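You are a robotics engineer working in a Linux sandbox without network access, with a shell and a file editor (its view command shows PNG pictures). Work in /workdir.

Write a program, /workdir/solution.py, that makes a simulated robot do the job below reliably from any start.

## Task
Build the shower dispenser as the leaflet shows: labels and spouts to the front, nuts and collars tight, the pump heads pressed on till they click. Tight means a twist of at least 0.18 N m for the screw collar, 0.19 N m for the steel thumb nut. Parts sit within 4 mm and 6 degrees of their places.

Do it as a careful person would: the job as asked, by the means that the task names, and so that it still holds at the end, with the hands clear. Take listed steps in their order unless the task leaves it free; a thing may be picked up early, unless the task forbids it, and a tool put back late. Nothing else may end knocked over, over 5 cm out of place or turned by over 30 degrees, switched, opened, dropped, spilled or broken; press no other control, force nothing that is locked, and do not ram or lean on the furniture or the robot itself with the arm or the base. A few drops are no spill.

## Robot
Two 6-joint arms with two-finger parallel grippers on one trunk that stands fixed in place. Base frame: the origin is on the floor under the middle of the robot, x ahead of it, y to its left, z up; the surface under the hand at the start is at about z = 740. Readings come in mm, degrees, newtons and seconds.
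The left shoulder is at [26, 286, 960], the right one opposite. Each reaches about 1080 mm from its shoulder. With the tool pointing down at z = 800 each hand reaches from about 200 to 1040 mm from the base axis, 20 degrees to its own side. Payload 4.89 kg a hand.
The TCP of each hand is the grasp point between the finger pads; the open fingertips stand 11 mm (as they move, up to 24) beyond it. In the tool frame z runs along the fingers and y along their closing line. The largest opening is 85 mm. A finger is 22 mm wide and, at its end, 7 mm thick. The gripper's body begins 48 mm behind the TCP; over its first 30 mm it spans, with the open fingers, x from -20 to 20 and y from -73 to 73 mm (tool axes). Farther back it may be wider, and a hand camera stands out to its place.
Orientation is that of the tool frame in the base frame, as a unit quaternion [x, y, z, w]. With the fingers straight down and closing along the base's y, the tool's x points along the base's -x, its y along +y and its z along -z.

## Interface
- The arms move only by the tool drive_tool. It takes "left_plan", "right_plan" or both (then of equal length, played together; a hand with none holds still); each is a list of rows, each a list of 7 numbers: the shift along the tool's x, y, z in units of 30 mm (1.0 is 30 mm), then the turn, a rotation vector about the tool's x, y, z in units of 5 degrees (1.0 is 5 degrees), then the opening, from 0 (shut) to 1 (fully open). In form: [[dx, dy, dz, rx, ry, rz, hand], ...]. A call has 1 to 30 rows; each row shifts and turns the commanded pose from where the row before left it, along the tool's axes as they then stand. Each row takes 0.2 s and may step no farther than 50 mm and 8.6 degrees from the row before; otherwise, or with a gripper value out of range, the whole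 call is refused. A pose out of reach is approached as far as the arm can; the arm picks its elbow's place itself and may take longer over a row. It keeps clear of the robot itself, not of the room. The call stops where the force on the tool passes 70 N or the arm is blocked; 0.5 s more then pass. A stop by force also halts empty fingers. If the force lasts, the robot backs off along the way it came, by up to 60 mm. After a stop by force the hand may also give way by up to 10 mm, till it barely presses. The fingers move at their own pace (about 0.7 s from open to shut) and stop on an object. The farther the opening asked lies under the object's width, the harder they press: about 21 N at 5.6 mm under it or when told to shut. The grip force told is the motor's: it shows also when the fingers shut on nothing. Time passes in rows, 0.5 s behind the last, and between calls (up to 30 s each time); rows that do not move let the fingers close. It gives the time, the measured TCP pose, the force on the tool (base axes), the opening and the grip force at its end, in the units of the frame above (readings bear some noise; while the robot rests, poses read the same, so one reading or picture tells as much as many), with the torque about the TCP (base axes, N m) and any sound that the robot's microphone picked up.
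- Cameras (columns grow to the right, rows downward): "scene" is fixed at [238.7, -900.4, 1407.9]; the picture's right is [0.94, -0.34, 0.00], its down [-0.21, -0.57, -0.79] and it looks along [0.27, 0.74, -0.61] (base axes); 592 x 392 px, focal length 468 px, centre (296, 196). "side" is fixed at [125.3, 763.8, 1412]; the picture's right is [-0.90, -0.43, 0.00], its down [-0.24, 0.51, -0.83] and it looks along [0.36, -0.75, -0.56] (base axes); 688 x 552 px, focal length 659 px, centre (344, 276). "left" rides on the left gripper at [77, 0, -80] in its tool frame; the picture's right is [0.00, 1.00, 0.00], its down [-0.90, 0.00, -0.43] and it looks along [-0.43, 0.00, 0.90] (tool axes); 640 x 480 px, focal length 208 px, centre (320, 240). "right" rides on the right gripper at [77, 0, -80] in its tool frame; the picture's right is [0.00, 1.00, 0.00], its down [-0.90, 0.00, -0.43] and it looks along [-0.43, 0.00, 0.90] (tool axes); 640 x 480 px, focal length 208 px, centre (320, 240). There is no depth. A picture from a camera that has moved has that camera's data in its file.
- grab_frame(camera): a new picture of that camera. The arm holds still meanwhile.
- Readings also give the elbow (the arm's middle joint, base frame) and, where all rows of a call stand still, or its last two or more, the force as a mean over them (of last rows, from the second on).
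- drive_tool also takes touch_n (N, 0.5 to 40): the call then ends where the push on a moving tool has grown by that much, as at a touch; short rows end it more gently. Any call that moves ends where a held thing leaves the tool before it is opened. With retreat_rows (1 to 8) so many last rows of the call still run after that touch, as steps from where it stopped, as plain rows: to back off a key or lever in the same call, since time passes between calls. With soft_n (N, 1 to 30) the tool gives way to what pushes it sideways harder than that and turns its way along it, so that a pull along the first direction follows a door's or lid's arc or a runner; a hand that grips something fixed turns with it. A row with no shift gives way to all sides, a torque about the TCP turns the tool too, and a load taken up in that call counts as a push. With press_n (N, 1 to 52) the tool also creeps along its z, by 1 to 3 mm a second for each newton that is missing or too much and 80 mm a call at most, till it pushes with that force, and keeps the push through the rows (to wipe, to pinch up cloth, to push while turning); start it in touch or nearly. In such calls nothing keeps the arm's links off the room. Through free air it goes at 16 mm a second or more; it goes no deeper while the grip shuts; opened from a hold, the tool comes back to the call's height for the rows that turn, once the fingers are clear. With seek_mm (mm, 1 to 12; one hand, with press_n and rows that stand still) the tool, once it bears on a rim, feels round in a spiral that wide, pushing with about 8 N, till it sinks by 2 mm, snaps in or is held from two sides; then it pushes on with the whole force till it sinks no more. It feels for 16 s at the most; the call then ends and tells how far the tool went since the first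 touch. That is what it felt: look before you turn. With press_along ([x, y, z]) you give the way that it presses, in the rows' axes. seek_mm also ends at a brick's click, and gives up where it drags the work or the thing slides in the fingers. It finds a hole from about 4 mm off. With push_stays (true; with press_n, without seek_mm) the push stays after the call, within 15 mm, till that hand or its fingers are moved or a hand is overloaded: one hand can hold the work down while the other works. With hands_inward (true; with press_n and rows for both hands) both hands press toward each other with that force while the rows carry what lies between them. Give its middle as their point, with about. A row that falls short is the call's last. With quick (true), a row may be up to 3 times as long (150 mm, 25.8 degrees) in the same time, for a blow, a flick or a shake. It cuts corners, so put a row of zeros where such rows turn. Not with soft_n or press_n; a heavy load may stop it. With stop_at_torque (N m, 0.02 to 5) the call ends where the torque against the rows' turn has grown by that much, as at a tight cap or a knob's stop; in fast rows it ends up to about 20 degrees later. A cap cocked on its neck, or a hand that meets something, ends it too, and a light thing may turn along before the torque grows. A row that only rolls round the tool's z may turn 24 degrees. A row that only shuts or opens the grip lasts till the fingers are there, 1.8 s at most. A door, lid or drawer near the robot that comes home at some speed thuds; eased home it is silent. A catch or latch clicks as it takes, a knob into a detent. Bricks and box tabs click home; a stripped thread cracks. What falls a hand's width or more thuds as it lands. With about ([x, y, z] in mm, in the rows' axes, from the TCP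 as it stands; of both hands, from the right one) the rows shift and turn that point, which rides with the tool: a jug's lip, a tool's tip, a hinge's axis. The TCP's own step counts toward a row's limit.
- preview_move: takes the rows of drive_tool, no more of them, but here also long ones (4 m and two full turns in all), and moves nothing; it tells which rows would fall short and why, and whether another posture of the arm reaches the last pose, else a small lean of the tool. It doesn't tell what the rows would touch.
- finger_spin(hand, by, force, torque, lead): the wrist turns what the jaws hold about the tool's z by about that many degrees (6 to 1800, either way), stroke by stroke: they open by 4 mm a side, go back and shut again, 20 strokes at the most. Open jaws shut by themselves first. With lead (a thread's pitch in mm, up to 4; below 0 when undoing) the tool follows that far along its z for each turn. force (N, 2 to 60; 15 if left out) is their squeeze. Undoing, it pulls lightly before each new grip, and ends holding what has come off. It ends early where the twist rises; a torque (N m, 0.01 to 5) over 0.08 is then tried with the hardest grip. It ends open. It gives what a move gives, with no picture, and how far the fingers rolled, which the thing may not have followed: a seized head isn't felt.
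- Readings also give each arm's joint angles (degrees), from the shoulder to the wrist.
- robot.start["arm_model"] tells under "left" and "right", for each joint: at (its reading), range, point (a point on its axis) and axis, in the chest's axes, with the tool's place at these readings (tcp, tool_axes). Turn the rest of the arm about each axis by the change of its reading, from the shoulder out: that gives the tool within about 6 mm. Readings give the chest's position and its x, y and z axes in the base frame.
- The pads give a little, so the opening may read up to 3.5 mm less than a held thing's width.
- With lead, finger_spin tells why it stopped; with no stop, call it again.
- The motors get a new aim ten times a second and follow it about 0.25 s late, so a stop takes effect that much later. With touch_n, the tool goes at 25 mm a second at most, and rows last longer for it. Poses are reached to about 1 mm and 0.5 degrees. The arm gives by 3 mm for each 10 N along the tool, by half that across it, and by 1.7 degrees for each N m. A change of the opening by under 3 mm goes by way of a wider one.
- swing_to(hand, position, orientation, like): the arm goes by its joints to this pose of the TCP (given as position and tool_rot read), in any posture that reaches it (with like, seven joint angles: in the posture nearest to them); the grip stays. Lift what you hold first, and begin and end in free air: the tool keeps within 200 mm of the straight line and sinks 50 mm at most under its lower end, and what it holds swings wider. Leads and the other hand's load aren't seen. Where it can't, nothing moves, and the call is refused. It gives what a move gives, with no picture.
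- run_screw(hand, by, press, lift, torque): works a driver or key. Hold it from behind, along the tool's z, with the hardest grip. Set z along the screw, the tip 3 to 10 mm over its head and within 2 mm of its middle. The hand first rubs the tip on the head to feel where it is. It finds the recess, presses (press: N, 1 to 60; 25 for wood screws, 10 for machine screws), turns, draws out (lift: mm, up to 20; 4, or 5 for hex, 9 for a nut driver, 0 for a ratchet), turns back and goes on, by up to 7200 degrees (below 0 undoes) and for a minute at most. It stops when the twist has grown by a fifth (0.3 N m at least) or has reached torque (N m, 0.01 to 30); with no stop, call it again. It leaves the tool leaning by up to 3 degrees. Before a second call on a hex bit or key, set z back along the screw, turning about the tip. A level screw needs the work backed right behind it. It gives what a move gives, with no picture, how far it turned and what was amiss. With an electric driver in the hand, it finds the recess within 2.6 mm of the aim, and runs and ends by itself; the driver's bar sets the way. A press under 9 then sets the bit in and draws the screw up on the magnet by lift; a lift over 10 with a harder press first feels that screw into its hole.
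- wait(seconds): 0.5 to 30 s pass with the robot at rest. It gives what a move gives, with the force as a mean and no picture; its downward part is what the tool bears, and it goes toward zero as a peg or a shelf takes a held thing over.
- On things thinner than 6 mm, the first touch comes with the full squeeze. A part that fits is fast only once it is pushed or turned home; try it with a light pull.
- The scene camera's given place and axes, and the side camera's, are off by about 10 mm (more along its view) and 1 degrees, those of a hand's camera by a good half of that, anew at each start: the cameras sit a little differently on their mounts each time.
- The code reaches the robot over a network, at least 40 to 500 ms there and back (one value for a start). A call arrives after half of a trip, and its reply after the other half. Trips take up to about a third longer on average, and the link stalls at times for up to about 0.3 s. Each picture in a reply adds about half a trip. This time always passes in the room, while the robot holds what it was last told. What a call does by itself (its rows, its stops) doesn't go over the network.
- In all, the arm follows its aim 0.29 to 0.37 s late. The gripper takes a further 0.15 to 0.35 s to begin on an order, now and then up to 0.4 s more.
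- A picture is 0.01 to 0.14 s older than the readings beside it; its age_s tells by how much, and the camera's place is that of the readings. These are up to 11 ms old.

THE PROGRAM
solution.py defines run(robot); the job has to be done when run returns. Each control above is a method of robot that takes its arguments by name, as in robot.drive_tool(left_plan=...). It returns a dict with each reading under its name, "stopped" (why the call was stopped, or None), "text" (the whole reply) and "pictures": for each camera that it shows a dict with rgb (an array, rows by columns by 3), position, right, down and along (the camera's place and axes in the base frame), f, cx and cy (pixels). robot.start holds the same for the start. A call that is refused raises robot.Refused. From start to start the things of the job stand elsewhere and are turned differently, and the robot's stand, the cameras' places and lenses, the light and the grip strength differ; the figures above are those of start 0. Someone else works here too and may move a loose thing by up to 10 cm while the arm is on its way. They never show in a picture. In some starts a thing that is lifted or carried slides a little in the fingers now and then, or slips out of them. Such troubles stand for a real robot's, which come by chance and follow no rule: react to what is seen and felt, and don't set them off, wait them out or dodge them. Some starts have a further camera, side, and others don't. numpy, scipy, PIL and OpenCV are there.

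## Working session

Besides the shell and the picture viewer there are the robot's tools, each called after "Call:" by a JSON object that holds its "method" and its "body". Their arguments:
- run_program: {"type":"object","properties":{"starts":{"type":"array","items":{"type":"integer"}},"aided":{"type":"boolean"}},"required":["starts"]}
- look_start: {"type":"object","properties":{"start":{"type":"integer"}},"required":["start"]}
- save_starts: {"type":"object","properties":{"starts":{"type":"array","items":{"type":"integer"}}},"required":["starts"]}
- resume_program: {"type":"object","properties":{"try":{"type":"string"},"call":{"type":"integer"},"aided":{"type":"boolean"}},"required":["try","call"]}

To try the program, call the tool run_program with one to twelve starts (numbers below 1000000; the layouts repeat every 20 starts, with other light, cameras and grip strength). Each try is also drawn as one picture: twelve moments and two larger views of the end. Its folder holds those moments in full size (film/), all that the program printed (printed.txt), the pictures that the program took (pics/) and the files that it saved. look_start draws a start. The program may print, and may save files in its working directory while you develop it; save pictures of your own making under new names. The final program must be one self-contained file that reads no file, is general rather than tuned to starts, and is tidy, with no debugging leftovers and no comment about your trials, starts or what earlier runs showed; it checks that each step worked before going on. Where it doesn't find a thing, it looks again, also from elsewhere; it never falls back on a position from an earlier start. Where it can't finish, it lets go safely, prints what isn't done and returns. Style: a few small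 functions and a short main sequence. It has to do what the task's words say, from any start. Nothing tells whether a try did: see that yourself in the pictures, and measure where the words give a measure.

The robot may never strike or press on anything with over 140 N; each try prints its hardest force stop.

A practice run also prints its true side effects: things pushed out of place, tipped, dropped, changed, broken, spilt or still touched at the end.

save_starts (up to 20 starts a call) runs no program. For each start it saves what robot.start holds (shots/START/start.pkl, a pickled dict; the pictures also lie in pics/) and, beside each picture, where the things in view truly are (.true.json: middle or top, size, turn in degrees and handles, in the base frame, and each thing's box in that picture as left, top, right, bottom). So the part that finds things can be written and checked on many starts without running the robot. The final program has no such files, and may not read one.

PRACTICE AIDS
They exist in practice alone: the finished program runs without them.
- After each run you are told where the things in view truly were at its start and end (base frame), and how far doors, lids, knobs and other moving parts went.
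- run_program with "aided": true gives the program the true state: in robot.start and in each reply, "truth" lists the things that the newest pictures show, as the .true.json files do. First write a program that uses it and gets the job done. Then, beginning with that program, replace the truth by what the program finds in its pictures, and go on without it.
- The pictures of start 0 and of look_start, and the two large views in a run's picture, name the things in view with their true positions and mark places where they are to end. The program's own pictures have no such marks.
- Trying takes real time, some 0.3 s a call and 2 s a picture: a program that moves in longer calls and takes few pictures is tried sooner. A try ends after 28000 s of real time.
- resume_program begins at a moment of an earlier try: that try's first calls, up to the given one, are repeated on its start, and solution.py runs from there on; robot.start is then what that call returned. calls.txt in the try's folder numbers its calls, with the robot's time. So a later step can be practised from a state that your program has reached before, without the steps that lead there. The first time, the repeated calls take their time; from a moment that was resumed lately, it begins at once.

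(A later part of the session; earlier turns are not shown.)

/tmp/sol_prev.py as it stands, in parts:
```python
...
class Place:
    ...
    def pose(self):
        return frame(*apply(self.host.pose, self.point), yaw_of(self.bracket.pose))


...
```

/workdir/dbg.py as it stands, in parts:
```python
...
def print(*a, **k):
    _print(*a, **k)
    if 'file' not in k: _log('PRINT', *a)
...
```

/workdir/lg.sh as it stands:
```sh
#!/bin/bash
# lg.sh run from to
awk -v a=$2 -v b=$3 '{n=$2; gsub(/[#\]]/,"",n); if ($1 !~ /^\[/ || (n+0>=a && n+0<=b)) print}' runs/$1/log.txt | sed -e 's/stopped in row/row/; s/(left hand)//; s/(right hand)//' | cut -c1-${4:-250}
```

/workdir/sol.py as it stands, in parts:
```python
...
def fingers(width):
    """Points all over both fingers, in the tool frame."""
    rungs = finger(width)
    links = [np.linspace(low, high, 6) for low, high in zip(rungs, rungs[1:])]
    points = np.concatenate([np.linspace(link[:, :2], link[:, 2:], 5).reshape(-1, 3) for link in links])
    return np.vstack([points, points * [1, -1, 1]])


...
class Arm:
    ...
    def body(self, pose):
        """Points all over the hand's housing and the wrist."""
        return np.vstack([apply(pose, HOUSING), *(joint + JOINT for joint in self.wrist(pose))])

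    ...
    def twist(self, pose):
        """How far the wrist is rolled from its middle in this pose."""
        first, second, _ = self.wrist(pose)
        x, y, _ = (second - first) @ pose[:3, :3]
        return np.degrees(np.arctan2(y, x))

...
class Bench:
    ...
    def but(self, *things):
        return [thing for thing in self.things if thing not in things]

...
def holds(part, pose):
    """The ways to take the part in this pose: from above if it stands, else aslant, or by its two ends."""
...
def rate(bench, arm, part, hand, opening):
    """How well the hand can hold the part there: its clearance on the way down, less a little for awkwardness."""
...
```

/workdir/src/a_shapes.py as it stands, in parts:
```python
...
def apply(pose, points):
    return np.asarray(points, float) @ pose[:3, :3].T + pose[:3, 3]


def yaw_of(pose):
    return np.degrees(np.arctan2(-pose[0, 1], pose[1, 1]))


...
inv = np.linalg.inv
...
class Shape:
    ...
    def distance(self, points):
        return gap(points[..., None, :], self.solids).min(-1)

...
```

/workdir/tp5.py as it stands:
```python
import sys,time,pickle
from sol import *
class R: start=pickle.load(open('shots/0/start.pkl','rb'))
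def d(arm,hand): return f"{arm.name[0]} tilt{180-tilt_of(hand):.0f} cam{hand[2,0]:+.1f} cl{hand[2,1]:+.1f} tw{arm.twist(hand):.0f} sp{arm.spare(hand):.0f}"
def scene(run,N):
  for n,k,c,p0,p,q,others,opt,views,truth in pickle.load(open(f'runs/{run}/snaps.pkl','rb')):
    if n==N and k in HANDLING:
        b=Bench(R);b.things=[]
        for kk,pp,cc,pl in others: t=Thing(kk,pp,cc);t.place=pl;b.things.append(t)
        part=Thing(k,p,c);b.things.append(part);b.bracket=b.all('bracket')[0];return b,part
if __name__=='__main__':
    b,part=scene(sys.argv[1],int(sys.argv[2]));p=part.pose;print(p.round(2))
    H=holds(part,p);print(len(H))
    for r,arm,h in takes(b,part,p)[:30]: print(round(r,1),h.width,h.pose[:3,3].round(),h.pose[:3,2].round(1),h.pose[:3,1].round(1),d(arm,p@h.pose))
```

Call:
{"method": "run_program", "body": {"starts": [210,211,212,213,214,215,216,217,218,219], "aided": true}}

```text
start 210: the program ran to its end; ended at 1912 s after 653 calls; force stops 0; side effects: none; picture: runs/031_start210/film.png
truly, at the start (base frame, mm): dispenser bracket middle [687.0, -61.0, 799.0], turned -88.0 degrees; orange shampoo bottle middle [503.0, 539.0, 796.0], turned -87.0 degrees; pump middle [599.0, -140.0, 809.0], turned -90.0 degrees; cream conditioner bottle middle [600.0, 169.0, 796.0], turned 169.0 degrees; pump middle [599.0, -200.0, 809.0], turned -90.0 degrees; green body wash bottle middle [654.0, 567.0, 796.0], turned -74.0 degrees; pump middle [599.0, -260.0, 809.0], turned -90.0 degrees; lock bar middle [464.0, 100.0, 756.0], turned -90.0 degrees; screw collar middle [569.0, -84.0, 749.0], turned -114.0 degrees; pump head middle [487.0, 310.0, 750.0], turned 138.0 degrees; screw collar middle [496.0, -165.0, 749.0], turned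 -120.0 degrees; pump head middle [581.0, 266.0, 750.0], turned -110.0 degrees; screw collar middle [419.0, -230.0, 749.0], turned -103.0 degrees; pump head middle [463.0, 465.0, 750.0], turned -90.0 degrees; steel thumb nut middle [644.0, 335.0, 747.0], turned -117.0 degrees; steel thumb nut middle [641.0, 410.0, 747.0], turned -76.0 degrees
truly, at the end (base frame, mm): dispenser bracket middle [687.0, -61.0, 799.0], turned -88.0 degrees; orange shampoo bottle middle [683.0, 17.0, 804.0], turned -86.0 degrees; pump middle [688.0, -138.0, 830.0], turned -93.0 degrees; cream conditioner bottle middle [685.0, -61.0, 804.0], turned -87.0 degrees; pump middle [683.0, 17.0, 830.0], turned -73.0 degrees; green body wash bottle middle [688.0, -139.0, 804.0], turned -90.0 degrees; pump middle [686.0, -61.0, 830.0], turned -76.0 degrees; lock bar middle [686.0, -62.0, 837.0], turned -88.0 degrees; screw collar middle [569.0, -84.0, 749.0], turned -114.0 degrees; pump head middle [487.0, 310.0, 750.0], turned 138.0 degrees; screw collar middle [683.0, 17.0, 857.0], turned -118.0 degrees; pump head middle [581.0, 266.0, 750.0], turned -110.0 degrees; screw collar middle [685.0, -61.0, 857.0], turned -97.0 degrees; pump head middle [463.0, 465.0, 750.0], turned -90.0 degrees; steel thumb nut middle [681.0, 76.0, 848.0], turned -157.0 degrees; steel thumb nut middle [689.0, -198.0, 848.0], turned -150.0 degrees
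Trouble: the collar has moved.
Trouble: the collar has moved.
Trouble: the collar has moved.
Trouble: the collar has moved.
Trouble: the collar has moved.
Trouble: the collar has moved.
Trouble: the collar has moved.
Trouble: the collar has moved.
The dispenser is not finished: a collar could not be fitted. Fitted so far: bar, bottle, bottle, bottle, pump, pump, pump, collar, collar, nut, nut.

start 211: the program ran to its end; ended at 2261 s after 1078 calls; force stops 0; side effects: none; picture: runs/031_start211/film.png
truly, at the start (base frame, mm): dispenser bracket middle [788.0, 58.0, 799.0], turned 84.0 degrees; orange shampoo bottle middle [719.0, 423.0, 796.0], turned 59.0 degrees; pump middle [749.0, -240.0, 809.0], turned -90.0 degrees; cream conditioner bottle middle [884.0, 355.0, 796.0], turned 138.0 degrees; pump middle [749.0, -300.0, 809.0], turned -90.0 degrees; green body wash bottle middle [768.0, 304.0, 796.0], turned 12.0 degrees; pump middle [749.0, -360.0, 809.0], turned -90.0 degrees; lock bar middle [614.0, 0.0, 756.0], turned -90.0 degrees; screw collar middle [673.0, -112.0, 749.0], turned -81.0 degrees; pump head middle [688.0, 164.0, 750.0], turned 178.0 degrees; screw collar middle [559.0, -282.0, 749.0], turned 149.0 degrees; pump head middle [570.0, 227.0, 750.0], turned -118.0 degrees; screw collar middle [664.0, -308.0, 749.0], turned -51.0 degrees; pump head middle [694.0, 345.0, 750.0], turned -100.0 degrees; steel thumb nut middle [667.0, 287.0, 747.0], turned -92.0 degrees; steel thumb nut middle [794.0, 380.0, 747.0], turned -113.0 degrees
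truly, at the end (base frame, mm): dispenser bracket middle [788.0, 58.0, 799.0], turned 84.0 degrees; orange shampoo bottle middle [782.0, -19.0, 804.0], turned 84.0 degrees; pump middle [790.0, 57.0, 830.0], turned -99.0 degrees; cream conditioner bottle middle [790.0, 57.0, 804.0], turned 85.0 degrees; pump middle [799.0, 136.0, 830.0], turned -101.0 degrees; green body wash bottle middle [799.0, 135.0, 804.0], turned 85.0 degrees; pump middle [781.0, -19.0, 830.0], turned -56.0 degrees; lock bar middle [790.0, 58.0, 837.0], turned -96.0 degrees; screw collar middle [782.0, -19.0, 857.0], turned -86.0 degrees; pump head middle [793.0, -21.0, 891.0], turned 84.0 degrees; screw collar middle [799.0, 135.0, 857.0], turned 174.0 degrees; pump head middle [811.0, 134.0, 891.0], turned 84.0 degrees; screw collar middle [790.0, 57.0, 857.0], turned -33.0 degrees; pump head middle [801.0, 56.0, 891.0], turned 83.0 degrees; steel thumb nut middle [776.0, -78.0, 848.0], turned -180.0 degrees; steel thumb nut middle [805.0, 194.0, 848.0], turned -150.0 degrees
Trouble: the bottle has left the fingers.
Trouble: the fingers have missed the nut.
Trouble: the head does not go into its place.
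The dispenser is built.

start 212: the program ran to its end; ended at 1767 s after 730 calls; force stops 0; side effects: none; picture: runs/031_start212/film.png
truly, at the start (base frame, mm): dispenser bracket middle [673.0, -37.0, 799.0], turned -60.0 degrees; orange shampoo bottle middle [606.0, 366.0, 796.0], turned -99.0 degrees; pump middle [649.0, -290.0, 809.0], turned -90.0 degrees; cream conditioner bottle middle [768.0, 297.0, 796.0], turned -125.0 degrees; pump middle [649.0, -350.0, 809.0], turned -90.0 degrees; green body wash bottle middle [761.0, 171.0, 796.0], turned -94.0 degrees; pump middle [649.0, -410.0, 809.0], turned -90.0 degrees; lock bar middle [514.0, -50.0, 756.0], turned -90.0 degrees; screw collar middle [480.0, -279.0, 749.0], turned -96.0 degrees; pump head middle [548.0, 169.0, 750.0], turned -97.0 degrees; screw collar middle [461.0, -346.0, 749.0], turned -91.0 degrees; pump head middle [548.0, 275.0, 750.0], turned -123.0 degrees; screw collar middle [582.0, -367.0, 749.0], turned -80.0 degrees; pump head middle [480.0, 246.0, 750.0], turned -95.0 degrees; steel thumb nut middle [633.0, 163.0, 747.0], turned -14.0 degrees; steel thumb nut middle [692.0, 234.0, 747.0], turned -81.0 degrees
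truly, at the end (base frame, mm): dispenser bracket middle [673.0, -37.0, 799.0], turned -60.0 degrees; orange shampoo bottle middle [632.0, 30.0, 804.0], turned -58.0 degrees; pump middle [670.0, -38.0, 830.0], turned -73.0 degrees; cream conditioner bottle middle [671.0, -39.0, 804.0], turned -59.0 degrees; pump middle [632.0, 29.0, 830.0], turned -47.0 degrees; green body wash bottle middle [709.0, -105.0, 804.0], turned -61.0 degrees; pump middle [710.0, -105.0, 830.0], turned -63.0 degrees; lock bar middle [670.0, -38.0, 837.0], turned -60.0 degrees; screw collar middle [632.0, 30.0, 857.0], turned -82.0 degrees; pump head middle [621.0, 24.0, 891.0], turned -60.0 degrees; screw collar middle [671.0, -39.0, 857.0], turned -83.0 degrees; pump head middle [660.0, -44.0, 891.0], turned -60.0 degrees; screw collar middle [709.0, -105.0, 857.0], turned -66.0 degrees; pump head middle [699.0, -110.0, 891.0], turned -64.0 degrees; steel thumb nut middle [739.0, -157.0, 848.0], turned -61.0 degrees; steel thumb nut middle [603.0, 81.0, 848.0], turned -112.0 degrees
Trouble: the head has moved.
Trouble: the head has left the fingers.
The dispenser is built.

start 213: the program ran to its end; ended at 1643 s after 702 calls; force stops 0; side effects: none; picture: runs/031_start213/film.png
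truly, at the start (base frame, mm): dispenser bracket middle [510.0, -34.0, 799.0], turned -83.0 degrees; orange shampoo bottle middle [387.0, 419.0, 796.0], turned -13.0 degrees; pump middle [549.0, -290.0, 809.0], turned -90.0 degrees; cream conditioner bottle middle [570.0, 411.0, 796.0], turned 165.0 degrees; pump middle [549.0, -350.0, 809.0], turned -90.0 degrees; green body wash bottle middle [621.0, 147.0, 796.0], turned 83.0 degrees; pump middle [549.0, -410.0, 809.0], turned -90.0 degrees; lock bar middle [414.0, -50.0, 756.0], turned -90.0 degrees; screw collar middle [431.0, -248.0, 749.0], turned -84.0 degrees; pump head middle [517.0, 249.0, 750.0], turned -106.0 degrees; screw collar middle [381.0, -339.0, 749.0], turned -117.0 degrees; pump head middle [378.0, 219.0, 750.0], turned -135.0 degrees; screw collar middle [447.0, -422.0, 749.0], turned -30.0 degrees; pump head middle [435.0, 325.0, 750.0], turned -49.0 degrees; steel thumb nut middle [466.0, 200.0, 747.0], turned 81.0 degrees; steel thumb nut middle [566.0, 324.0, 747.0], turned -116.0 degrees
truly, at the end (base frame, mm): dispenser bracket middle [518.0, -33.0, 799.0], turned -83.0 degrees; orange shampoo bottle middle [506.0, 44.0, 804.0], turned -82.0 degrees; pump middle [515.0, -33.0, 830.0], turned -72.0 degrees; cream conditioner bottle middle [516.0, -33.0, 804.0], turned -81.0 degrees; pump middle [506.0, 43.0, 830.0], turned -41.0 degrees; green body wash bottle middle [526.0, -110.0, 804.0], turned -82.0 degrees; pump middle [526.0, -111.0, 830.0], turned -53.0 degrees; lock bar middle [516.0, -34.0, 837.0], turned -83.0 degrees; screw collar middle [516.0, -33.0, 857.0], turned -87.0 degrees; pump head middle [514.0, -112.0, 891.0], turned -82.0 degrees; screw collar middle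 [506.0, 44.0, 857.0], turned -82.0 degrees; pump head middle [494.0, 42.0, 891.0], turned -83.0 degrees; screw collar middle [526.0, -110.0, 857.0], turned 6.0 degrees; pump head middle [504.0, -34.0, 891.0], turned -82.0 degrees; steel thumb nut middle [533.0, -169.0, 848.0], turned 29.0 degrees; steel thumb nut middle [499.0, 102.0, 848.0], turned -162.0 degrees
The dispenser is built.

start 214: the program ran to its end; ended at 1681 s after 672 calls; force stops 0; side effects: none; picture: runs/031_start214/film.png
truly, at the start (base frame, mm): dispenser bracket middle [560.0, 17.0, 799.0], turned -90.0 degrees; orange shampoo bottle middle [586.0, 228.0, 796.0], turned -34.0 degrees; pump middle [549.0, -190.0, 809.0], turned -90.0 degrees; cream conditioner bottle middle [613.0, 491.0, 796.0], turned -13.0 degrees; pump middle [549.0, -250.0, 809.0], turned -90.0 degrees; green body wash bottle middle [665.0, 171.0, 796.0], turned -173.0 degrees; pump middle [549.0, -310.0, 809.0], turned -90.0 degrees; lock bar middle [414.0, 50.0, 756.0], turned -90.0 degrees; screw collar middle [411.0, -158.0, 749.0], turned -81.0 degrees; pump head middle [491.0, 250.0, 750.0], turned -88.0 degrees; screw collar middle [471.0, -261.0, 749.0], turned 137.0 degrees; pump head middle [525.0, 404.0, 750.0], turned -122.0 degrees; screw collar middle [389.0, -213.0, 749.0], turned -73.0 degrees; pump head middle [367.0, 434.0, 750.0], turned 154.0 degrees; steel thumb nut middle [618.0, 310.0, 747.0], turned -62.0 degrees; steel thumb nut middle [483.0, 328.0, 747.0], turned -74.0 degrees
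truly, at the end (base frame, mm): dispenser bracket middle [560.0, 18.0, 799.0], turned -90.0 degrees; orange shampoo bottle middle [558.0, 96.0, 804.0], turned -90.0 degrees; pump middle [558.0, -60.0, 830.0], turned -69.0 degrees; cream conditioner bottle middle [558.0, 17.0, 804.0], turned -88.0 degrees; pump middle [558.0, 96.0, 830.0], turned -61.0 degrees; green body wash bottle middle [558.0, -60.0, 804.0], turned -89.0 degrees; pump middle [557.0, 17.0, 830.0], turned -48.0 degrees; lock bar middle [558.0, 17.0, 837.0], turned -90.0 degrees; screw collar middle [558.0, -60.0, 857.0], turned -69.0 degrees; pump head middle [546.0, -60.0, 891.0], turned -90.0 degrees; screw collar middle [558.0, 96.0, 857.0], turned 154.0 degrees; pump head middle [546.0, 17.0, 891.0], turned -90.0 degrees; screw collar middle [558.0, 17.0, 857.0], turned -87.0 degrees; pump head middle [546.0, 96.0, 891.0], turned -91.0 degrees; steel thumb nut middle [557.0, 155.0, 848.0], turned -114.0 degrees; steel thumb nut middle [559.0, -119.0, 848.0], turned -127.0 degrees
The dispenser is built.

start 215: the program ran to its end; ended at 1875 s after 770 calls; force stops 0; side effects: none; picture: runs/031_start215/film.png
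truly, at the start (base frame, mm): dispenser bracket middle [587.0, -43.0, 799.0], turned 96.0 degrees; orange shampoo bottle middle [629.0, 443.0, 796.0], turned -154.0 degrees; pump middle [599.0, -240.0, 809.0], turned -90.0 degrees; cream conditioner bottle middle [838.0, 220.0, 796.0], turned 27.0 degrees; pump middle [599.0, -300.0, 809.0], turned -90.0 degrees; green body wash bottle middle [545.0, 477.0, 796.0], turned -179.0 degrees; pump middle [599.0, -360.0, 809.0], turned -90.0 degrees; lock bar middle [464.0, 0.0, 756.0], turned -90.0 degrees; screw collar middle [403.0, -221.0, 749.0], turned -85.0 degrees; pump head middle [588.0, 211.0, 750.0], turned -60.0 degrees; screw collar middle [473.0, -283.0, 749.0], turned 7.0 degrees; pump head middle [444.0, 279.0, 750.0], turned -77.0 degrees; screw collar middle [424.0, -381.0, 749.0], turned -68.0 degrees; pump head middle [502.0, 421.0, 750.0], turned -93.0 degrees; steel thumb nut middle [518.0, 220.0, 747.0], turned -73.0 degrees; steel thumb nut middle [571.0, 376.0, 747.0], turned -106.0 degrees
truly, at the end (base frame, mm): dispenser bracket middle [587.0, -43.0, 799.0], turned 96.0 degrees; orange shampoo bottle middle [597.0, -121.0, 804.0], turned 98.0 degrees; pump middle [589.0, -43.0, 830.0], turned -81.0 degrees; cream conditioner bottle middle [589.0, -43.0, 804.0], turned 98.0 degrees; pump middle [580.0, 35.0, 830.0], turned -51.0 degrees; green body wash bottle middle [580.0, 35.0, 804.0], turned 98.0 degrees; pump middle [598.0, -120.0, 830.0], turned -59.0 degrees; lock bar middle [588.0, -44.0, 837.0], turned -84.0 degrees; screw collar middle [589.0, -43.0, 857.0], turned -71.0 degrees; pump head middle [601.0, -41.0, 891.0], turned 97.0 degrees; screw collar middle [597.0, -121.0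, 857.0], turned 3.0 degrees; pump head middle [592.0, 36.0, 891.0], turned 97.0 degrees; screw collar middle [580.0, 35.0, 857.0], turned -30.0 degrees; pump head middle [610.0, -119.0, 891.0], turned 97.0 degrees; steel thumb nut middle [574.0, 93.0, 848.0], turned -108.0 degrees; steel thumb nut middle [604.0, -179.0, 848.0], turned -179.0 degrees
Trouble: the bottle has moved.
A collar is fast, but does not show clearly in its place.
The dispenser is built.

start 216: the program ran to its end; ended at 1658 s after 632 calls; force stops 0; side effects: none; picture: runs/031_start216/film.png
truly, at the start (base frame, mm): dispenser bracket middle [681.0, 16.0, 799.0], turned -76.0 degrees; orange shampoo bottle middle [719.0, 336.0, 796.0], turned -136.0 degrees; pump middle [699.0, -190.0, 809.0], turned -90.0 degrees; cream conditioner bottle middle [782.0, 438.0, 796.0], turned -53.0 degrees; pump middle [699.0, -250.0, 809.0], turned -90.0 degrees; green body wash bottle middle [663.0, 483.0, 796.0], turned -37.0 degrees; pump middle [699.0, -310.0, 809.0], turned -90.0 degrees; lock bar middle [564.0, 50.0, 756.0], turned -90.0 degrees; screw collar middle [529.0, -167.0, 749.0], turned -97.0 degrees; pump head middle [571.0, 258.0, 750.0], turned -114.0 degrees; screw collar middle [586.0, -257.0, 749.0], turned -171.0 degrees; pump head middle [529.0, 341.0, 750.0], turned -86.0 degrees; screw collar middle [655.0, -357.0, 749.0], turned -92.0 degrees; pump head middle [561.0, 480.0, 750.0], turned -67.0 degrees; steel thumb nut middle [712.0, 224.0, 747.0], turned -113.0 degrees; steel thumb nut middle [625.0, 384.0, 747.0], turned -104.0 degrees
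truly, at the end (base frame, mm): dispenser bracket middle [681.0, 16.0, 799.0], turned -76.0 degrees; orange shampoo bottle middle [660.0, 91.0, 804.0], turned -73.0 degrees; pump middle [698.0, -59.0, 830.0], turned -89.0 degrees; cream conditioner bottle middle [679.0, 15.0, 804.0], turned -74.0 degrees; pump middle [660.0, 91.0, 830.0], turned -60.0 degrees; green body wash bottle middle [698.0, -60.0, 804.0], turned -75.0 degrees; pump middle [680.0, 16.0, 830.0], turned -61.0 degrees; lock bar middle [679.0, 16.0, 837.0], turned -75.0 degrees; screw collar middle [679.0, 15.0, 857.0], turned -101.0 degrees; pump head middle [648.0, 88.0, 891.0], turned -75.0 degrees; screw collar middle [660.0, 91.0, 857.0], turned -151.0 degrees; pump head middle [668.0, 13.0, 891.0], turned -75.0 degrees; screw collar middle [698.0, -60.0, 857.0], turned -135.0 degrees; pump head middle [687.0, -62.0, 891.0], turned -75.0 degrees; steel thumb nut middle [713.0, -117.0, 848.0], turned -174.0 degrees; steel thumb nut middle [645.0, 148.0, 848.0], turned -158.0 degrees
The dispenser is built.

start 217: the program ran to its end; ended at 1526 s after 726 calls; force stops 0; side effects: none; picture: runs/031_start217/film.png
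truly, at the start (base frame, mm): dispenser bracket middle [656.0, 71.0, 799.0], turned 85.0 degrees; orange shampoo bottle middle [547.0, 223.0, 796.0], turned 174.0 degrees; pump middle [599.0, -190.0, 809.0], turned -90.0 degrees; cream conditioner bottle middle [598.0, 352.0, 796.0], turned 109.0 degrees; pump middle [599.0, -250.0, 809.0], turned -90.0 degrees; green body wash bottle middle [620.0, 509.0, 796.0], turned 46.0 degrees; pump middle [599.0, -310.0, 809.0], turned -90.0 degrees; lock bar middle [464.0, 50.0, 756.0], turned -90.0 degrees; screw collar middle [527.0, -40.0, 749.0], turned -86.0 degrees; pump head middle [445.0, 285.0, 750.0], turned -109.0 degrees; screw collar middle [448.0, -206.0, 749.0], turned -105.0 degrees; pump head middle [477.0, 367.0, 750.0], turned -108.0 degrees; screw collar middle [443.0, -281.0, 749.0], turned -81.0 degrees; pump head middle [448.0, 470.0, 750.0], turned -107.0 degrees; steel thumb nut middle [613.0, 268.0, 747.0], turned -94.0 degrees; steel thumb nut middle [662.0, 393.0, 747.0], turned -72.0 degrees
truly, at the end (base frame, mm): dispenser bracket middle [655.0, 71.0, 799.0], turned 85.0 degrees; orange shampoo bottle middle [651.0, -7.0, 804.0], turned 86.0 degrees; pump middle [651.0, -7.0, 830.0], turned -70.0 degrees; cream conditioner bottle middle [657.0, 71.0, 804.0], turned 85.0 degrees; pump middle [663.0, 147.0, 830.0], turned -53.0 degrees; green body wash bottle middle [663.0, 148.0, 804.0], turned 85.0 degrees; pump middle [657.0, 71.0, 830.0], turned -66.0 degrees; lock bar middle [657.0, 70.0, 837.0], turned -95.0 degrees; screw collar middle [651.0, -7.0, 857.0], turned -100.0 degrees; pump head middle [669.0, 70.0, 891.0], turned 85.0 degrees; screw collar middle [657.0, 71.0, 857.0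], turned -88.0 degrees; pump head middle [662.0, -8.0, 891.0], turned 86.0 degrees; screw collar middle [663.0, 148.0, 857.0], turned -53.0 degrees; pump head middle [675.0, 146.0, 891.0], turned 85.0 degrees; steel thumb nut middle [669.0, 207.0, 848.0], turned 168.0 degrees; steel thumb nut middle [646.0, -66.0, 848.0], turned -150.0 degrees
The dispenser is built.

start 218: the program ran to its end; ended at 1611 s after 731 calls; force stops 0; side effects: none; picture: runs/031_start218/film.png
truly, at the start (base frame, mm): dispenser bracket middle [526.0, 54.0, 799.0], turned 88.0 degrees; orange shampoo bottle middle [401.0, 516.0, 796.0], turned 12.0 degrees; pump middle [549.0, -190.0, 809.0], turned -90.0 degrees; cream conditioner bottle middle [530.0, 505.0, 796.0], turned 60.0 degrees; pump middle [549.0, -250.0, 809.0], turned -90.0 degrees; green body wash bottle middle [674.0, 151.0, 796.0], turned -170.0 degrees; pump middle [549.0, -310.0, 809.0], turned -90.0 degrees; lock bar middle [414.0, 50.0, 756.0], turned -90.0 degrees; screw collar middle [368.0, -172.0, 749.0], turned -98.0 degrees; pump head middle [458.0, 273.0, 750.0], turned -87.0 degrees; screw collar middle [371.0, -252.0, 749.0], turned 98.0 degrees; pump head middle [376.0, 249.0, 750.0], turned -100.0 degrees; screw collar middle [371.0, -317.0, 749.0], turned -73.0 degrees; pump head middle [437.0, 399.0, 750.0], turned -98.0 degrees; steel thumb nut middle [494.0, 345.0, 747.0], turned -108.0 degrees; steel thumb nut middle [524.0, 406.0, 747.0], turned -87.0 degrees
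truly, at the end (base frame, mm): dispenser bracket middle [526.0, 54.0, 799.0], turned 88.0 degrees; orange shampoo bottle middle [524.0, -24.0, 804.0], turned 88.0 degrees; pump middle [525.0, -24.0, 830.0], turned -83.0 degrees; cream conditioner bottle middle [529.0, 53.0, 804.0], turned 88.0 degrees; pump middle [531.0, 132.0, 830.0], turned -47.0 degrees; green body wash bottle middle [531.0, 132.0, 804.0], turned 89.0 degrees; pump middle [529.0, 52.0, 830.0], turned -52.0 degrees; lock bar middle [527.0, 53.0, 837.0], turned -92.0 degrees; screw collar middle [531.0, 132.0, 857.0], turned -85.0 degrees; pump head middle [541.0, 52.0, 891.0], turned 87.0 degrees; screw collar middle [529.0, 53.0, 857.0], turned 66.0 degrees; pump head middle [536.0, -25.0, 891.0], turned 88.0 degrees; screw collar middle [524.0, -24.0, 857.0], turned -56.0 degrees; pump head middle [543.0, 132.0, 891.0], turned 88.0 degrees; steel thumb nut middle [534.0, 191.0, 848.0], turned -160.0 degrees; steel thumb nut middle [522.0, -83.0, 848.0], turned -177.0 degrees
The dispenser is built.

start 219: the program ran to its end; ended at 1079 s after 369 calls; force stops 0; side effects: none; picture: runs/031_start219/film.png
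truly, at the start (base frame, mm): dispenser bracket middle [631.0, -35.0, 799.0], turned -91.0 degrees; orange shampoo bottle middle [742.0, 152.0, 796.0], turned 20.0 degrees; pump middle [649.0, -240.0, 809.0], turned -90.0 degrees; cream conditioner bottle middle [834.0, 354.0, 796.0], turned -37.0 degrees; pump middle [649.0, -300.0, 809.0], turned -90.0 degrees; green body wash bottle middle [747.0, 278.0, 796.0], turned -59.0 degrees; pump middle [649.0, -360.0, 809.0], turned -90.0 degrees; lock bar middle [514.0, 0.0, 756.0], turned -90.0 degrees; screw collar middle [470.0, -223.0, 749.0], turned -120.0 degrees; pump head middle [536.0, 227.0, 750.0], turned -87.0 degrees; screw collar middle [460.0, -303.0, 749.0], turned -85.0 degrees; pump head middle [638.0, 246.0, 750.0], turned -137.0 degrees; screw collar middle [584.0, -331.0, 749.0], turned -79.0 degrees; pump head middle [547.0, 430.0, 750.0], turned -99.0 degrees; steel thumb nut middle [631.0, 163.0, 747.0], turned -78.0 degrees; steel thumb nut middle [636.0, 323.0, 747.0], turned -76.0 degrees
truly, at the end (base frame, mm): dispenser bracket middle [631.0, -36.0, 799.0], turned -91.0 degrees; orange shampoo bottle middle [630.0, 43.0, 804.0], turned -90.0 degrees; pump middle [649.0, -240.0, 809.0], turned -90.0 degrees; cream conditioner bottle middle [629.0, -35.0, 804.0], turned -91.0 degrees; pump middle [649.0, -300.0, 809.0], turned -90.0 degrees; green body wash bottle middle [629.0, -113.0, 804.0], turned -91.0 degrees; pump middle [649.0, -360.0, 809.0], turned -90.0 degrees; lock bar middle [629.0, -35.0, 837.0], turned -91.0 degrees; screw collar middle [470.0, -223.0, 749.0], turned -120.0 degrees; pump head middle [536.0, 227.0, 750.0], turned -87.0 degrees; screw collar middle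 [460.0, -303.0, 749.0], turned -85.0 degrees; pump head middle [638.0, 246.0, 750.0], turned -137.0 degrees; screw collar middle [584.0, -331.0, 749.0], turned -79.0 degrees; pump head middle [547.0, 430.0, 750.0], turned -99.0 degrees; steel thumb nut middle [631.0, 163.0, 747.0], turned -78.0 degrees; steel thumb nut middle [631.0, 101.0, 848.0], turned -112.0 degrees
Trouble: no hand can get at the nut.
Trouble: no hand can get at the nut.
Trouble: no hand can get at the nut.
Trouble: no hand can get at the nut.
Trouble: no hand can get at the nut.
Trouble: no hand can get at the nut.
Trouble: no hand can get at the nut.
Trouble: no hand can get at the nut.
The dispenser is not finished: a nut could not be fitted. Fitted so far: bar, bottle, bottle, bottle, nut.
```

```bash
cd /workdir; grep -n "====" runs/031_start210/log.txt | tail -3; ./lg.sh 031_start210 505 560 230| grep -v touch_n; echo ------; grep -n "====" runs/031_start219/log.txt | tail -2; ./lg.sh 031_start219 225 275 230 | grep -v touch_n; grep take_stock runs/031_start219/log.txt
```

```text
198:[938 #384] install ==== collar light (495.5,-165.2,740.0 y-87.6 t0.0) -> (-78.0, 108) (683.1,17.4,848.0 y-88.1 t0.0)
219:[1067 #429] install ==== collar light (419.1,-229.7,740.0 y-90.6 t0.0) -> (0.0, 108) (685.3,-61.0,848.0 y-88.5 t0.0)
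238:[1189 #469] install ==== collar light (569.6,-83.9,740.0 y-103.8 t0.0) -> (78.0, 108) (687.7,-139.1,848.0 y-88.3 t0.0)
[1308 #509] identify collar 150 q 0.87 (569.1,-83.5,738.8 y-0.1 t2.5)  err[0.5, 0.3, -1.2] Tyaw -114.0 Ttilt 0
[1351 #515] identify collar 30 q 0.82 (568.8,-83.5,739.1 y18.9 t3.2)  err[0.2, 0.4, -0.9] Tyaw -114.0 Ttilt 0
[1391 #521] spot collar r12 True sc 0.3 q 0.94 (569.2,-83.6,740.0 y19.6 t0.0) err[0.2, 0.4, 0.0] Tyaw -114.0 Ttilt 0
[1391 #521] grasp left (0.0,0.0,25.9 y-75.0 t180.0) w33 hand (569.2,-83.6,765.9 y-55.4 t180.0) twist -21
[1393 #523] spot collar r12 False sc 0.08 q None (569.2,-83.6,740.0 y19.6 t0.0) err[0.2, 0.4, 0.0] Tyaw -114.0 Ttilt 0
[1393 #523] PRINT Trouble: the collar has moved.
[1393 #523] recover 
[1397 #525] find collar
[1415 #534] identify collar 150 q 0.89 (569.3,-83.4,738.9 y-82.3 t2.4)  err[0.4, 0.2, -1.1] Tyaw -114.0 Ttilt 0
[1458 #540] identify collar 30 q 0.84 (568.9,-83.5,739.7 y0.0 t3.3)  err[0.4, 0.2, -0.3] Tyaw -114.0 Ttilt 0
[1495 #546] spot collar r12 True sc 0.31 q 0.91 (569.4,-83.8,740.0 y1.5 t0.0) err[0.4, 0.2, 0.0] Tyaw -114.0 Ttilt 0
[1495 #546] grasp left (0.0,0.0,25.9 y-60.0 t180.0) w33 hand (569.4,-83.8,765.9 y-58.5 t180.0) twist -25
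[1498 #548] spot collar r12 False sc 0.12 q None (569.4,-83.8,740.0 y1.5 t0.0) err[0.4, 0.2, 0.0] Tyaw -114.0 Ttilt 0
[1498 #548] PRINT Trouble: the collar has moved.
[1498 #548] recover 
[1501 #550] find collar
[1518 #559] identify collar 150 q 0.83 (569.0,-83.4,739.2 y0.4 t2.8)  err[0.3, 0.2, -0.9] Tyaw -114.0 Ttilt 0
------
93:[349 #206] install ==== nut light (636.0,323.3,740.0 y-93.3 t0.0) -> (-137.0, 101) (630.7,102.6,841.0 y-90.6 t0.0)
114:[560 #250] install ==== nut light (630.7,162.8,740.0 y-90.0 t0.0) -> (137.0, 101) (627.8,-172.6,841.0 y-90.7 t0.0)
[377 #225] spot_assembly r8 True sc 0.67 q 0.55 (628.7,-35.6,740.0 y-90.9 t0.0) err[-0.3, 0.4, -0.2] Tyaw -91.0 Ttilt 0
[378 #227] regard nut slid 0.0 sc 0 q 0.65 w 23.9 in hand [0.1, 0.6, 1.0] lean x-0.0 y0.5 turn 89.9 (631.3,101.9,888.6 y-106.0 t0.3) err[0.3, -0.2, -0.4] Tyaw -91.0 Ttilt 0
[384 #234] regard nut slid 0.0 sc 0 q 0.65 w 23.9 in hand [0.1, 0.6, 0.8] lean x-0.0 y0.5 turn 89.9 (630.2,101.1,862.1 y-106.0 t0.0) err[0.2, 0.2, -0.9] Tyaw -91.0 Ttilt 1
[387 #236] offer nut rests 5.9 off 0.5
[458 #244]     l finger_spin {'hand': 'left', 'force': 15, 'by': 1800, 'torque': 0.3, 'lead': 1} [631.3, 101.5, 870.6] F [-0.5, -0.2, 0.2] w 35.3 fingers rolled: 1050.0 | strokes: 7
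[520 #245]     l finger_spin {'hand': 'left', 'force': 15, 'by': 1800, 'torque': 0.3, 'lead': 1} [630.2, 101.5, 868.2] F [-0.7, -0.5, -0.2] w 35.3 fingers rolled: 900.0 | strokes: 6
[556 #246]     l finger_spin {'hand': 'left', 'force': 15, 'by': 1470.0000000000002, 'torque': 0.3, 'lead': 1} [630.5, 101.6, 868.6] F [-0.2, 0.2, 0.4] w 35.3 fingers rolled: 241.0 | strokes: 4 | stopped: the twist at the wrist ro
[560 #250] spot_assembly r8 True sc 0.66 q 0.49 (629.4,-35.6,740.0 y-90.7 t0.0) err[0.4, 0.3, -0.2] Tyaw -91.0 Ttilt 0
[560 #250] confirm nut True sc 0.51 q 0.44 err[0.1, 0.4, 0.0] Tyaw -112.0 Ttilt 0 yaw -90.7
[560 #250] install ==== nut light (630.7,162.8,740.0 y-90.0 t0.0) -> (137.0, 101) (627.8,-172.6,841.0 y-90.7 t0.0)
[563 #252] spot nut r12 True sc 0.4 q 0.85 (631.1,163.5,740.0 y-89.7 t0.0) err[0.1, 0.5, 0.0] Tyaw -78.0 Ttilt 0
[563 #252] spot head r12 True sc 0.61 q 0.85 (547.6,229.1,740.0 y-86.0 t0.0) err[-0.1, 1.3, -0.4] Tyaw -87.0 Ttilt 0
[563 #252] spot head r12 True sc 0.54 q 0.76 (646.1,238.7,740.0 y-134.9 t0.0) err[-0.1, 1.0, -0.4] Tyaw -137.0 Ttilt 0
[563 #252] relay 
[563 #252] PRINT Trouble: no hand can get at the nut.
[563 #252] recover 
[566 #254] find nut
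[576 #260] identify nut 150 q 0.86 (630.2,161.0,740.4 y17.3 t10.3)  err[-0.2, -0.8, 0.2] Tyaw -78.0 Ttilt 0
[614 #266] identify nut 30 q 0.79 (631.3,162.0,739.1 y72.2 t5.5)  err[0.3, -0.3, -0.9] Tyaw -78.0 Ttilt 0
[641 #268] spot nut r12 True sc 0.39 q 0.79 (631.1,163.7,740.0 y71.6 t0.0) err[0.1, 0.7, 0.0] Tyaw -78.0 Ttilt 0
[641 #268] spot head r12 True sc 0.56 q 0.8 (547.4,228.9,740.0 y-86.0 t0.0) err[-0.2, 1.1, -0.4] Tyaw -87.0 Ttilt 0
[641 #268] spot head r12 True sc 0.52 q 0.75 (646.1,238.5,740.0 y-135.4 t0.0) err[-0.1, 0.9, -0.4] Tyaw -137.0 Ttilt 0
[641 #268] relay 
[641 #268] PRINT Trouble: no hand can get at the nut.
[641 #268] recover 
[645 #270] find nut
[77 #45] take_stock bar(513.9,0.3,752.0 y-90.0 t0.0) rest(513.9,0.3,740.0 y-90.0 t0.0) leaflet(831.3,30.8,740.0 y-95.6 t0.0) rack(647.4,-299.4,740.0 y-90.0 t0.0) bracket(629.2,-35.0,740.0 y-90.7 t0.0) bottle(742.5,153.0,740.0 y-70.4 t0.0) bottle(834.1,355.1,740.0 y-123.1 t0.0) bottle(746.9,278.4,740.0 y-57.1 t0.0) pump(648.7,-299.8,748.0 y-89.7 t0.0) pump(648.7,-239.7,748.0 y-88.5 t0.0) pump(648.7,-359.8,748.0 y-89.9 t0.0) collar(584.1,-331.1,740.0 y-89.9 t0.0) collar(470.0,-222.4,740.0 y-89.2 t0.0) collar(460.4,-303.2,740.0 y-93.0 t0.0) nut(636.2,323.3,740.0 y-92.6 t0.0) nut(631.3,163.4,740.0 y-90.6 t0.0) head(547.5,228.2,740.0 y-87.3 t0.0) head(645.6,238.3,740.0 y-137.3 t0.0) head(557.9,429.8,740.0 y-98.2 t0.0)
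```

```bash
cd /workdir && ./lg.sh 031_start210 465 480 230| grep -v touch_n; cat pn.py; python pn.py 031_start210 2 1 471 473 521 523
```

```text
[1184 #465]     l finger_spin {'hand': 'left', 'force': 15, 'by': 1140.0, 'torque': 0.3, 'lead': 3} [685.3, -61.0, 873.2] F [0.3, 0.4, 0.1] w 49.5 fingers rolled: 754.0 | strokes: 7 | stopped: the twist at the wrist rose to the to
[1189 #469] spot_assembly r8 True sc 0.59 q 0.59 (685.4,-61.2,740.0 y-88.3 t0.0) err[0.4, -0.1, -0.2] Tyaw -88.0 Ttilt 0
[1189 #469] confirm collar True sc 0.31 q 0.69 err[0.4, -0.2, 0.0] Tyaw -97.0 Ttilt 0 yaw -88.3
[1189 #469] install ==== collar light (569.6,-83.9,740.0 y-103.8 t0.0) -> (78.0, 108) (687.7,-139.1,848.0 y-88.3 t0.0)
[1192 #471] spot collar r12 True sc 0.32 q 0.92 (569.4,-83.5,740.0 y-102.8 t0.0) err[0.4, 0.5, 0.0] Tyaw -114.0 Ttilt 0
[1192 #471] grasp left (0.0,0.0,25.9 y45.0 t180.0) w33 hand (569.4,-83.5,765.9 y-57.8 t180.0) twist -24
[1194 #473] spot collar r12 False sc 0.1 q None (569.4,-83.5,740.0 y-102.8 t0.0) err[0.4, 0.5, 0.0] Tyaw -114.0 Ttilt 0
[1194 #473] PRINT Trouble: the collar has moved.
[1194 #473] recover 
[1198 #475] find collar
import sys,glob,re
def pic(run,n):
    """file of the picture taken in call n"""
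    calls=[int(l.split()[0]) for l in open(f'runs/{run}/calls.txt') if 'grab_frame' in l]
    files=sorted((f for f in glob.glob(f'runs/{run}/pics/*.png') if not f.split('/')[-1].startswith('000_')),key=lambda f:int(f.split('/')[-1].split('_')[0]))
    assert len(files)==len(calls),(len(files),len(calls))
    return files[max(i for i,c in enumerate(calls) if c<=n)]
if __name__=='__main__':
    from mont import mont
    mont([pic(sys.argv[1],int(n)) for n in sys.argv[4:]],'v/a.png',int(sys.argv[2]),float(sys.argv[3]),sys.argv[4:])
```

View /workdir/v/a.png

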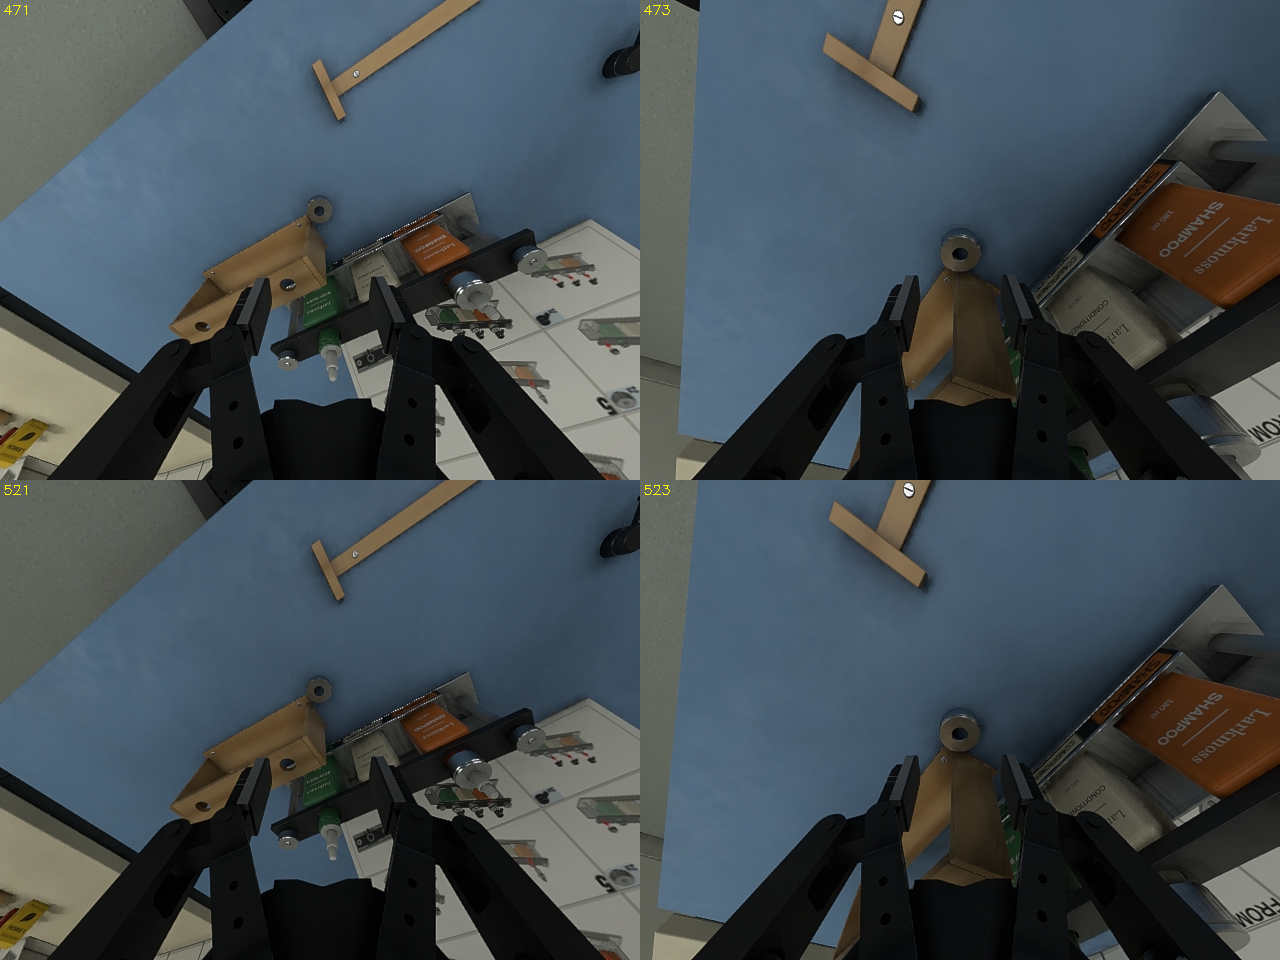

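```bash
cd /workdir && export OMP_NUM_THREADS=1 OPENBLAS_NUM_THREADS=1; cat > t1.py <<'EOF'
from tp5 import *
b,part=scene('031_start219',268)
for t in b.things: print(t.kind,t.pose[:3,3].round(),round(yaw_of(t.pose)))
for h in holds(part,part.pose):
    hand=part.pose@h.pose
    out=[]
    for arm in b.arms:
        pts=np.vstack([arm.body(hand),apply(hand,fingers(h.wide))])
        t=min(b.but(part),key=lambda t:t.distance(pts).min()); dd=t.distance(pts)
        out.append(f"{arm.name[0]} r{rate(b,arm,part,hand,h.wide):.1f} {t.kind} {dd.min():.1f} pt{apply(inv(hand),pts[dd.argmin()]).round()} tw{arm.twist(hand):.0f}")
    print(round(yaw_of(hand)),*out,sep=' | ')
EOF
python t1.py; python pn.py 031_start219 2 1 252 256 262 264
```

```text
bar [629. -36. 833.] -91
rest [514.   0. 740.] -90
leaflet [831.  31. 740.] -96
rack [ 647. -299.  740.] -90
bracket [629. -36. 740.] -91
bottle [630.  42. 748.] -91
bottle [629. -36. 748.] -91
bottle [ 628. -114.  748.] -91
pump [ 649. -300.  748.] -90
pump [ 649. -240.  748.] -88
pump [ 649. -360.  748.] -90
collar [ 584. -331.  740.] -90
collar [ 470. -222.  740.] -89
collar [ 460. -303.  740.] -93
nut [631. 101. 841.] -91
head [548. 229. 740.] -86
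head [646. 239. 740.] -135
head [558. 430. 740.] -98
nut [631. 164. 740.] 72
72 | r r-1.1 bar -0.9 pt[ 65. -14. -74.] tw35 | l r-1.3 bar -0.9 pt[ 65. -14. -74.] tw83
87 | r r-1.2 bar -0.9 pt[ 65. -14. -74.] tw50 | l r-1.4 bar -0.9 pt[ 65. -14. -74.] tw98
102 | r r-1.3 bar -0.9 pt[ 65.   0. -74.] tw65 | l r-1.5 bar -0.9 pt[ 65.   0. -74.] tw113
117 | r r-1.4 bar -0.9 pt[ 65.  14. -74.] tw80 | l r-1.6 bar -0.9 pt[ 65.  14. -74.] tw128
132 | r r-0.6 nut -0.1 pt[ 43.  35. -80.] tw95 | l r-0.8 nut -0.1 pt[ 43.  35. -80.] tw143
147 | r r-0.6 nut -0.1 pt[ 38.  40. -80.] tw110 | l r-0.9 nut -0.1 pt[ 38.  40. -80.] tw158
162 | r r-2.4 bracket -1.8 pt[ 16.  62. -34.] tw125 | l r-inf bracket -1.8 pt[ 16.  62. -34.] tw173
177 | r r-2.8 bracket -2.1 pt[  0.  62. -34.] tw140 | l r-inf bracket -2.1 pt[  0.  62. -34.] tw-172
-168 | r r-2.7 bracket -1.9 pt[-16.  62. -34.] tw155 | l r-2.7 bracket -1.9 pt[-16.  62. -34.] tw-157
-153 | r r-inf bracket -1.2 pt[  8.  62. -34.] tw170 | l r-1.9 bracket -1.2 pt[  8.  62. -34.] tw-142
-138 | r r-inf bracket -1.3 pt[ -8.  62. -34.] tw-175 | l r-2.0 bracket -1.3 pt[ -8.  62. -34.] tw-127
-123 | r r-0.9 nut -0.1 pt[-43.  35. -80.] tw-160 | l r-0.6 nut -0.1 pt[-43.  35. -80.] tw-112
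-108 | r r-0.8 nut -0.1 pt[-50.  22. -80.] tw-145 | l r-0.6 nut -0.1 pt[-50.  22. -80.] tw-97
-93 | r r-0.7 nut -0.1 pt[-54.   7. -80.] tw-130 | l r-0.5 nut -0.1 pt[-54.   7. -80.] tw-82
-78 | r r-0.7 nut -0.1 pt[-54.  -7. -80.] tw-115 | l r-0.4 nut -0.1 pt[-54.  -7. -80.] tw-67
-63 | r r-0.6 nut -0.1 pt[-50. -22. -80.] tw-100 | l r-0.3 nut -0.1 pt[-50. -22. -80.] tw-52
-48 | r r-0.5 nut -0.1 pt[-43. -35. -80.] tw-85 | l r-0.3 nut -0.1 pt[-43. -35. -80.] tw-37
-33 | r r-0.4 nut -0.1 pt[-38. -40. -80.] tw-70 | l r-0.2 nut -0.1 pt[-38. -40. -80.] tw-22
-18 | r r-2.1 bracket -1.8 pt[-16. -62. -34.] tw-55 | l r-1.8 bracket -1.8 pt[-16. -62. -34.] tw-7
-3 | r r-2.3 bracket -2.1 pt[  0. -62. -34.] tw-40 | l r-2.1 bracket -2.1 pt[  0. -62. -34.] tw8
12 | r r-2.1 bracket -1.9 pt[ 16. -62. -34.] tw-25 | l r-2.1 bracket -1.9 pt[ 16. -62. -34.] tw23
27 | r r-1.3 bracket -1.2 pt[ -8. -62. -34.] tw-10 | l r-1.4 bracket -1.2 pt[ -8. -62. -34.] tw38
42 | r r-1.4 bracket -1.3 pt[  8. -62. -34.] tw5 | l r-1.6 bracket -1.3 pt[  8. -62. -34.] tw53
57 | r r-0.2 nut -0.1 pt[ 43. -35. -80.] tw20 | l r-0.4 nut -0.1 pt[ 43. -35. -80.] tw68
```

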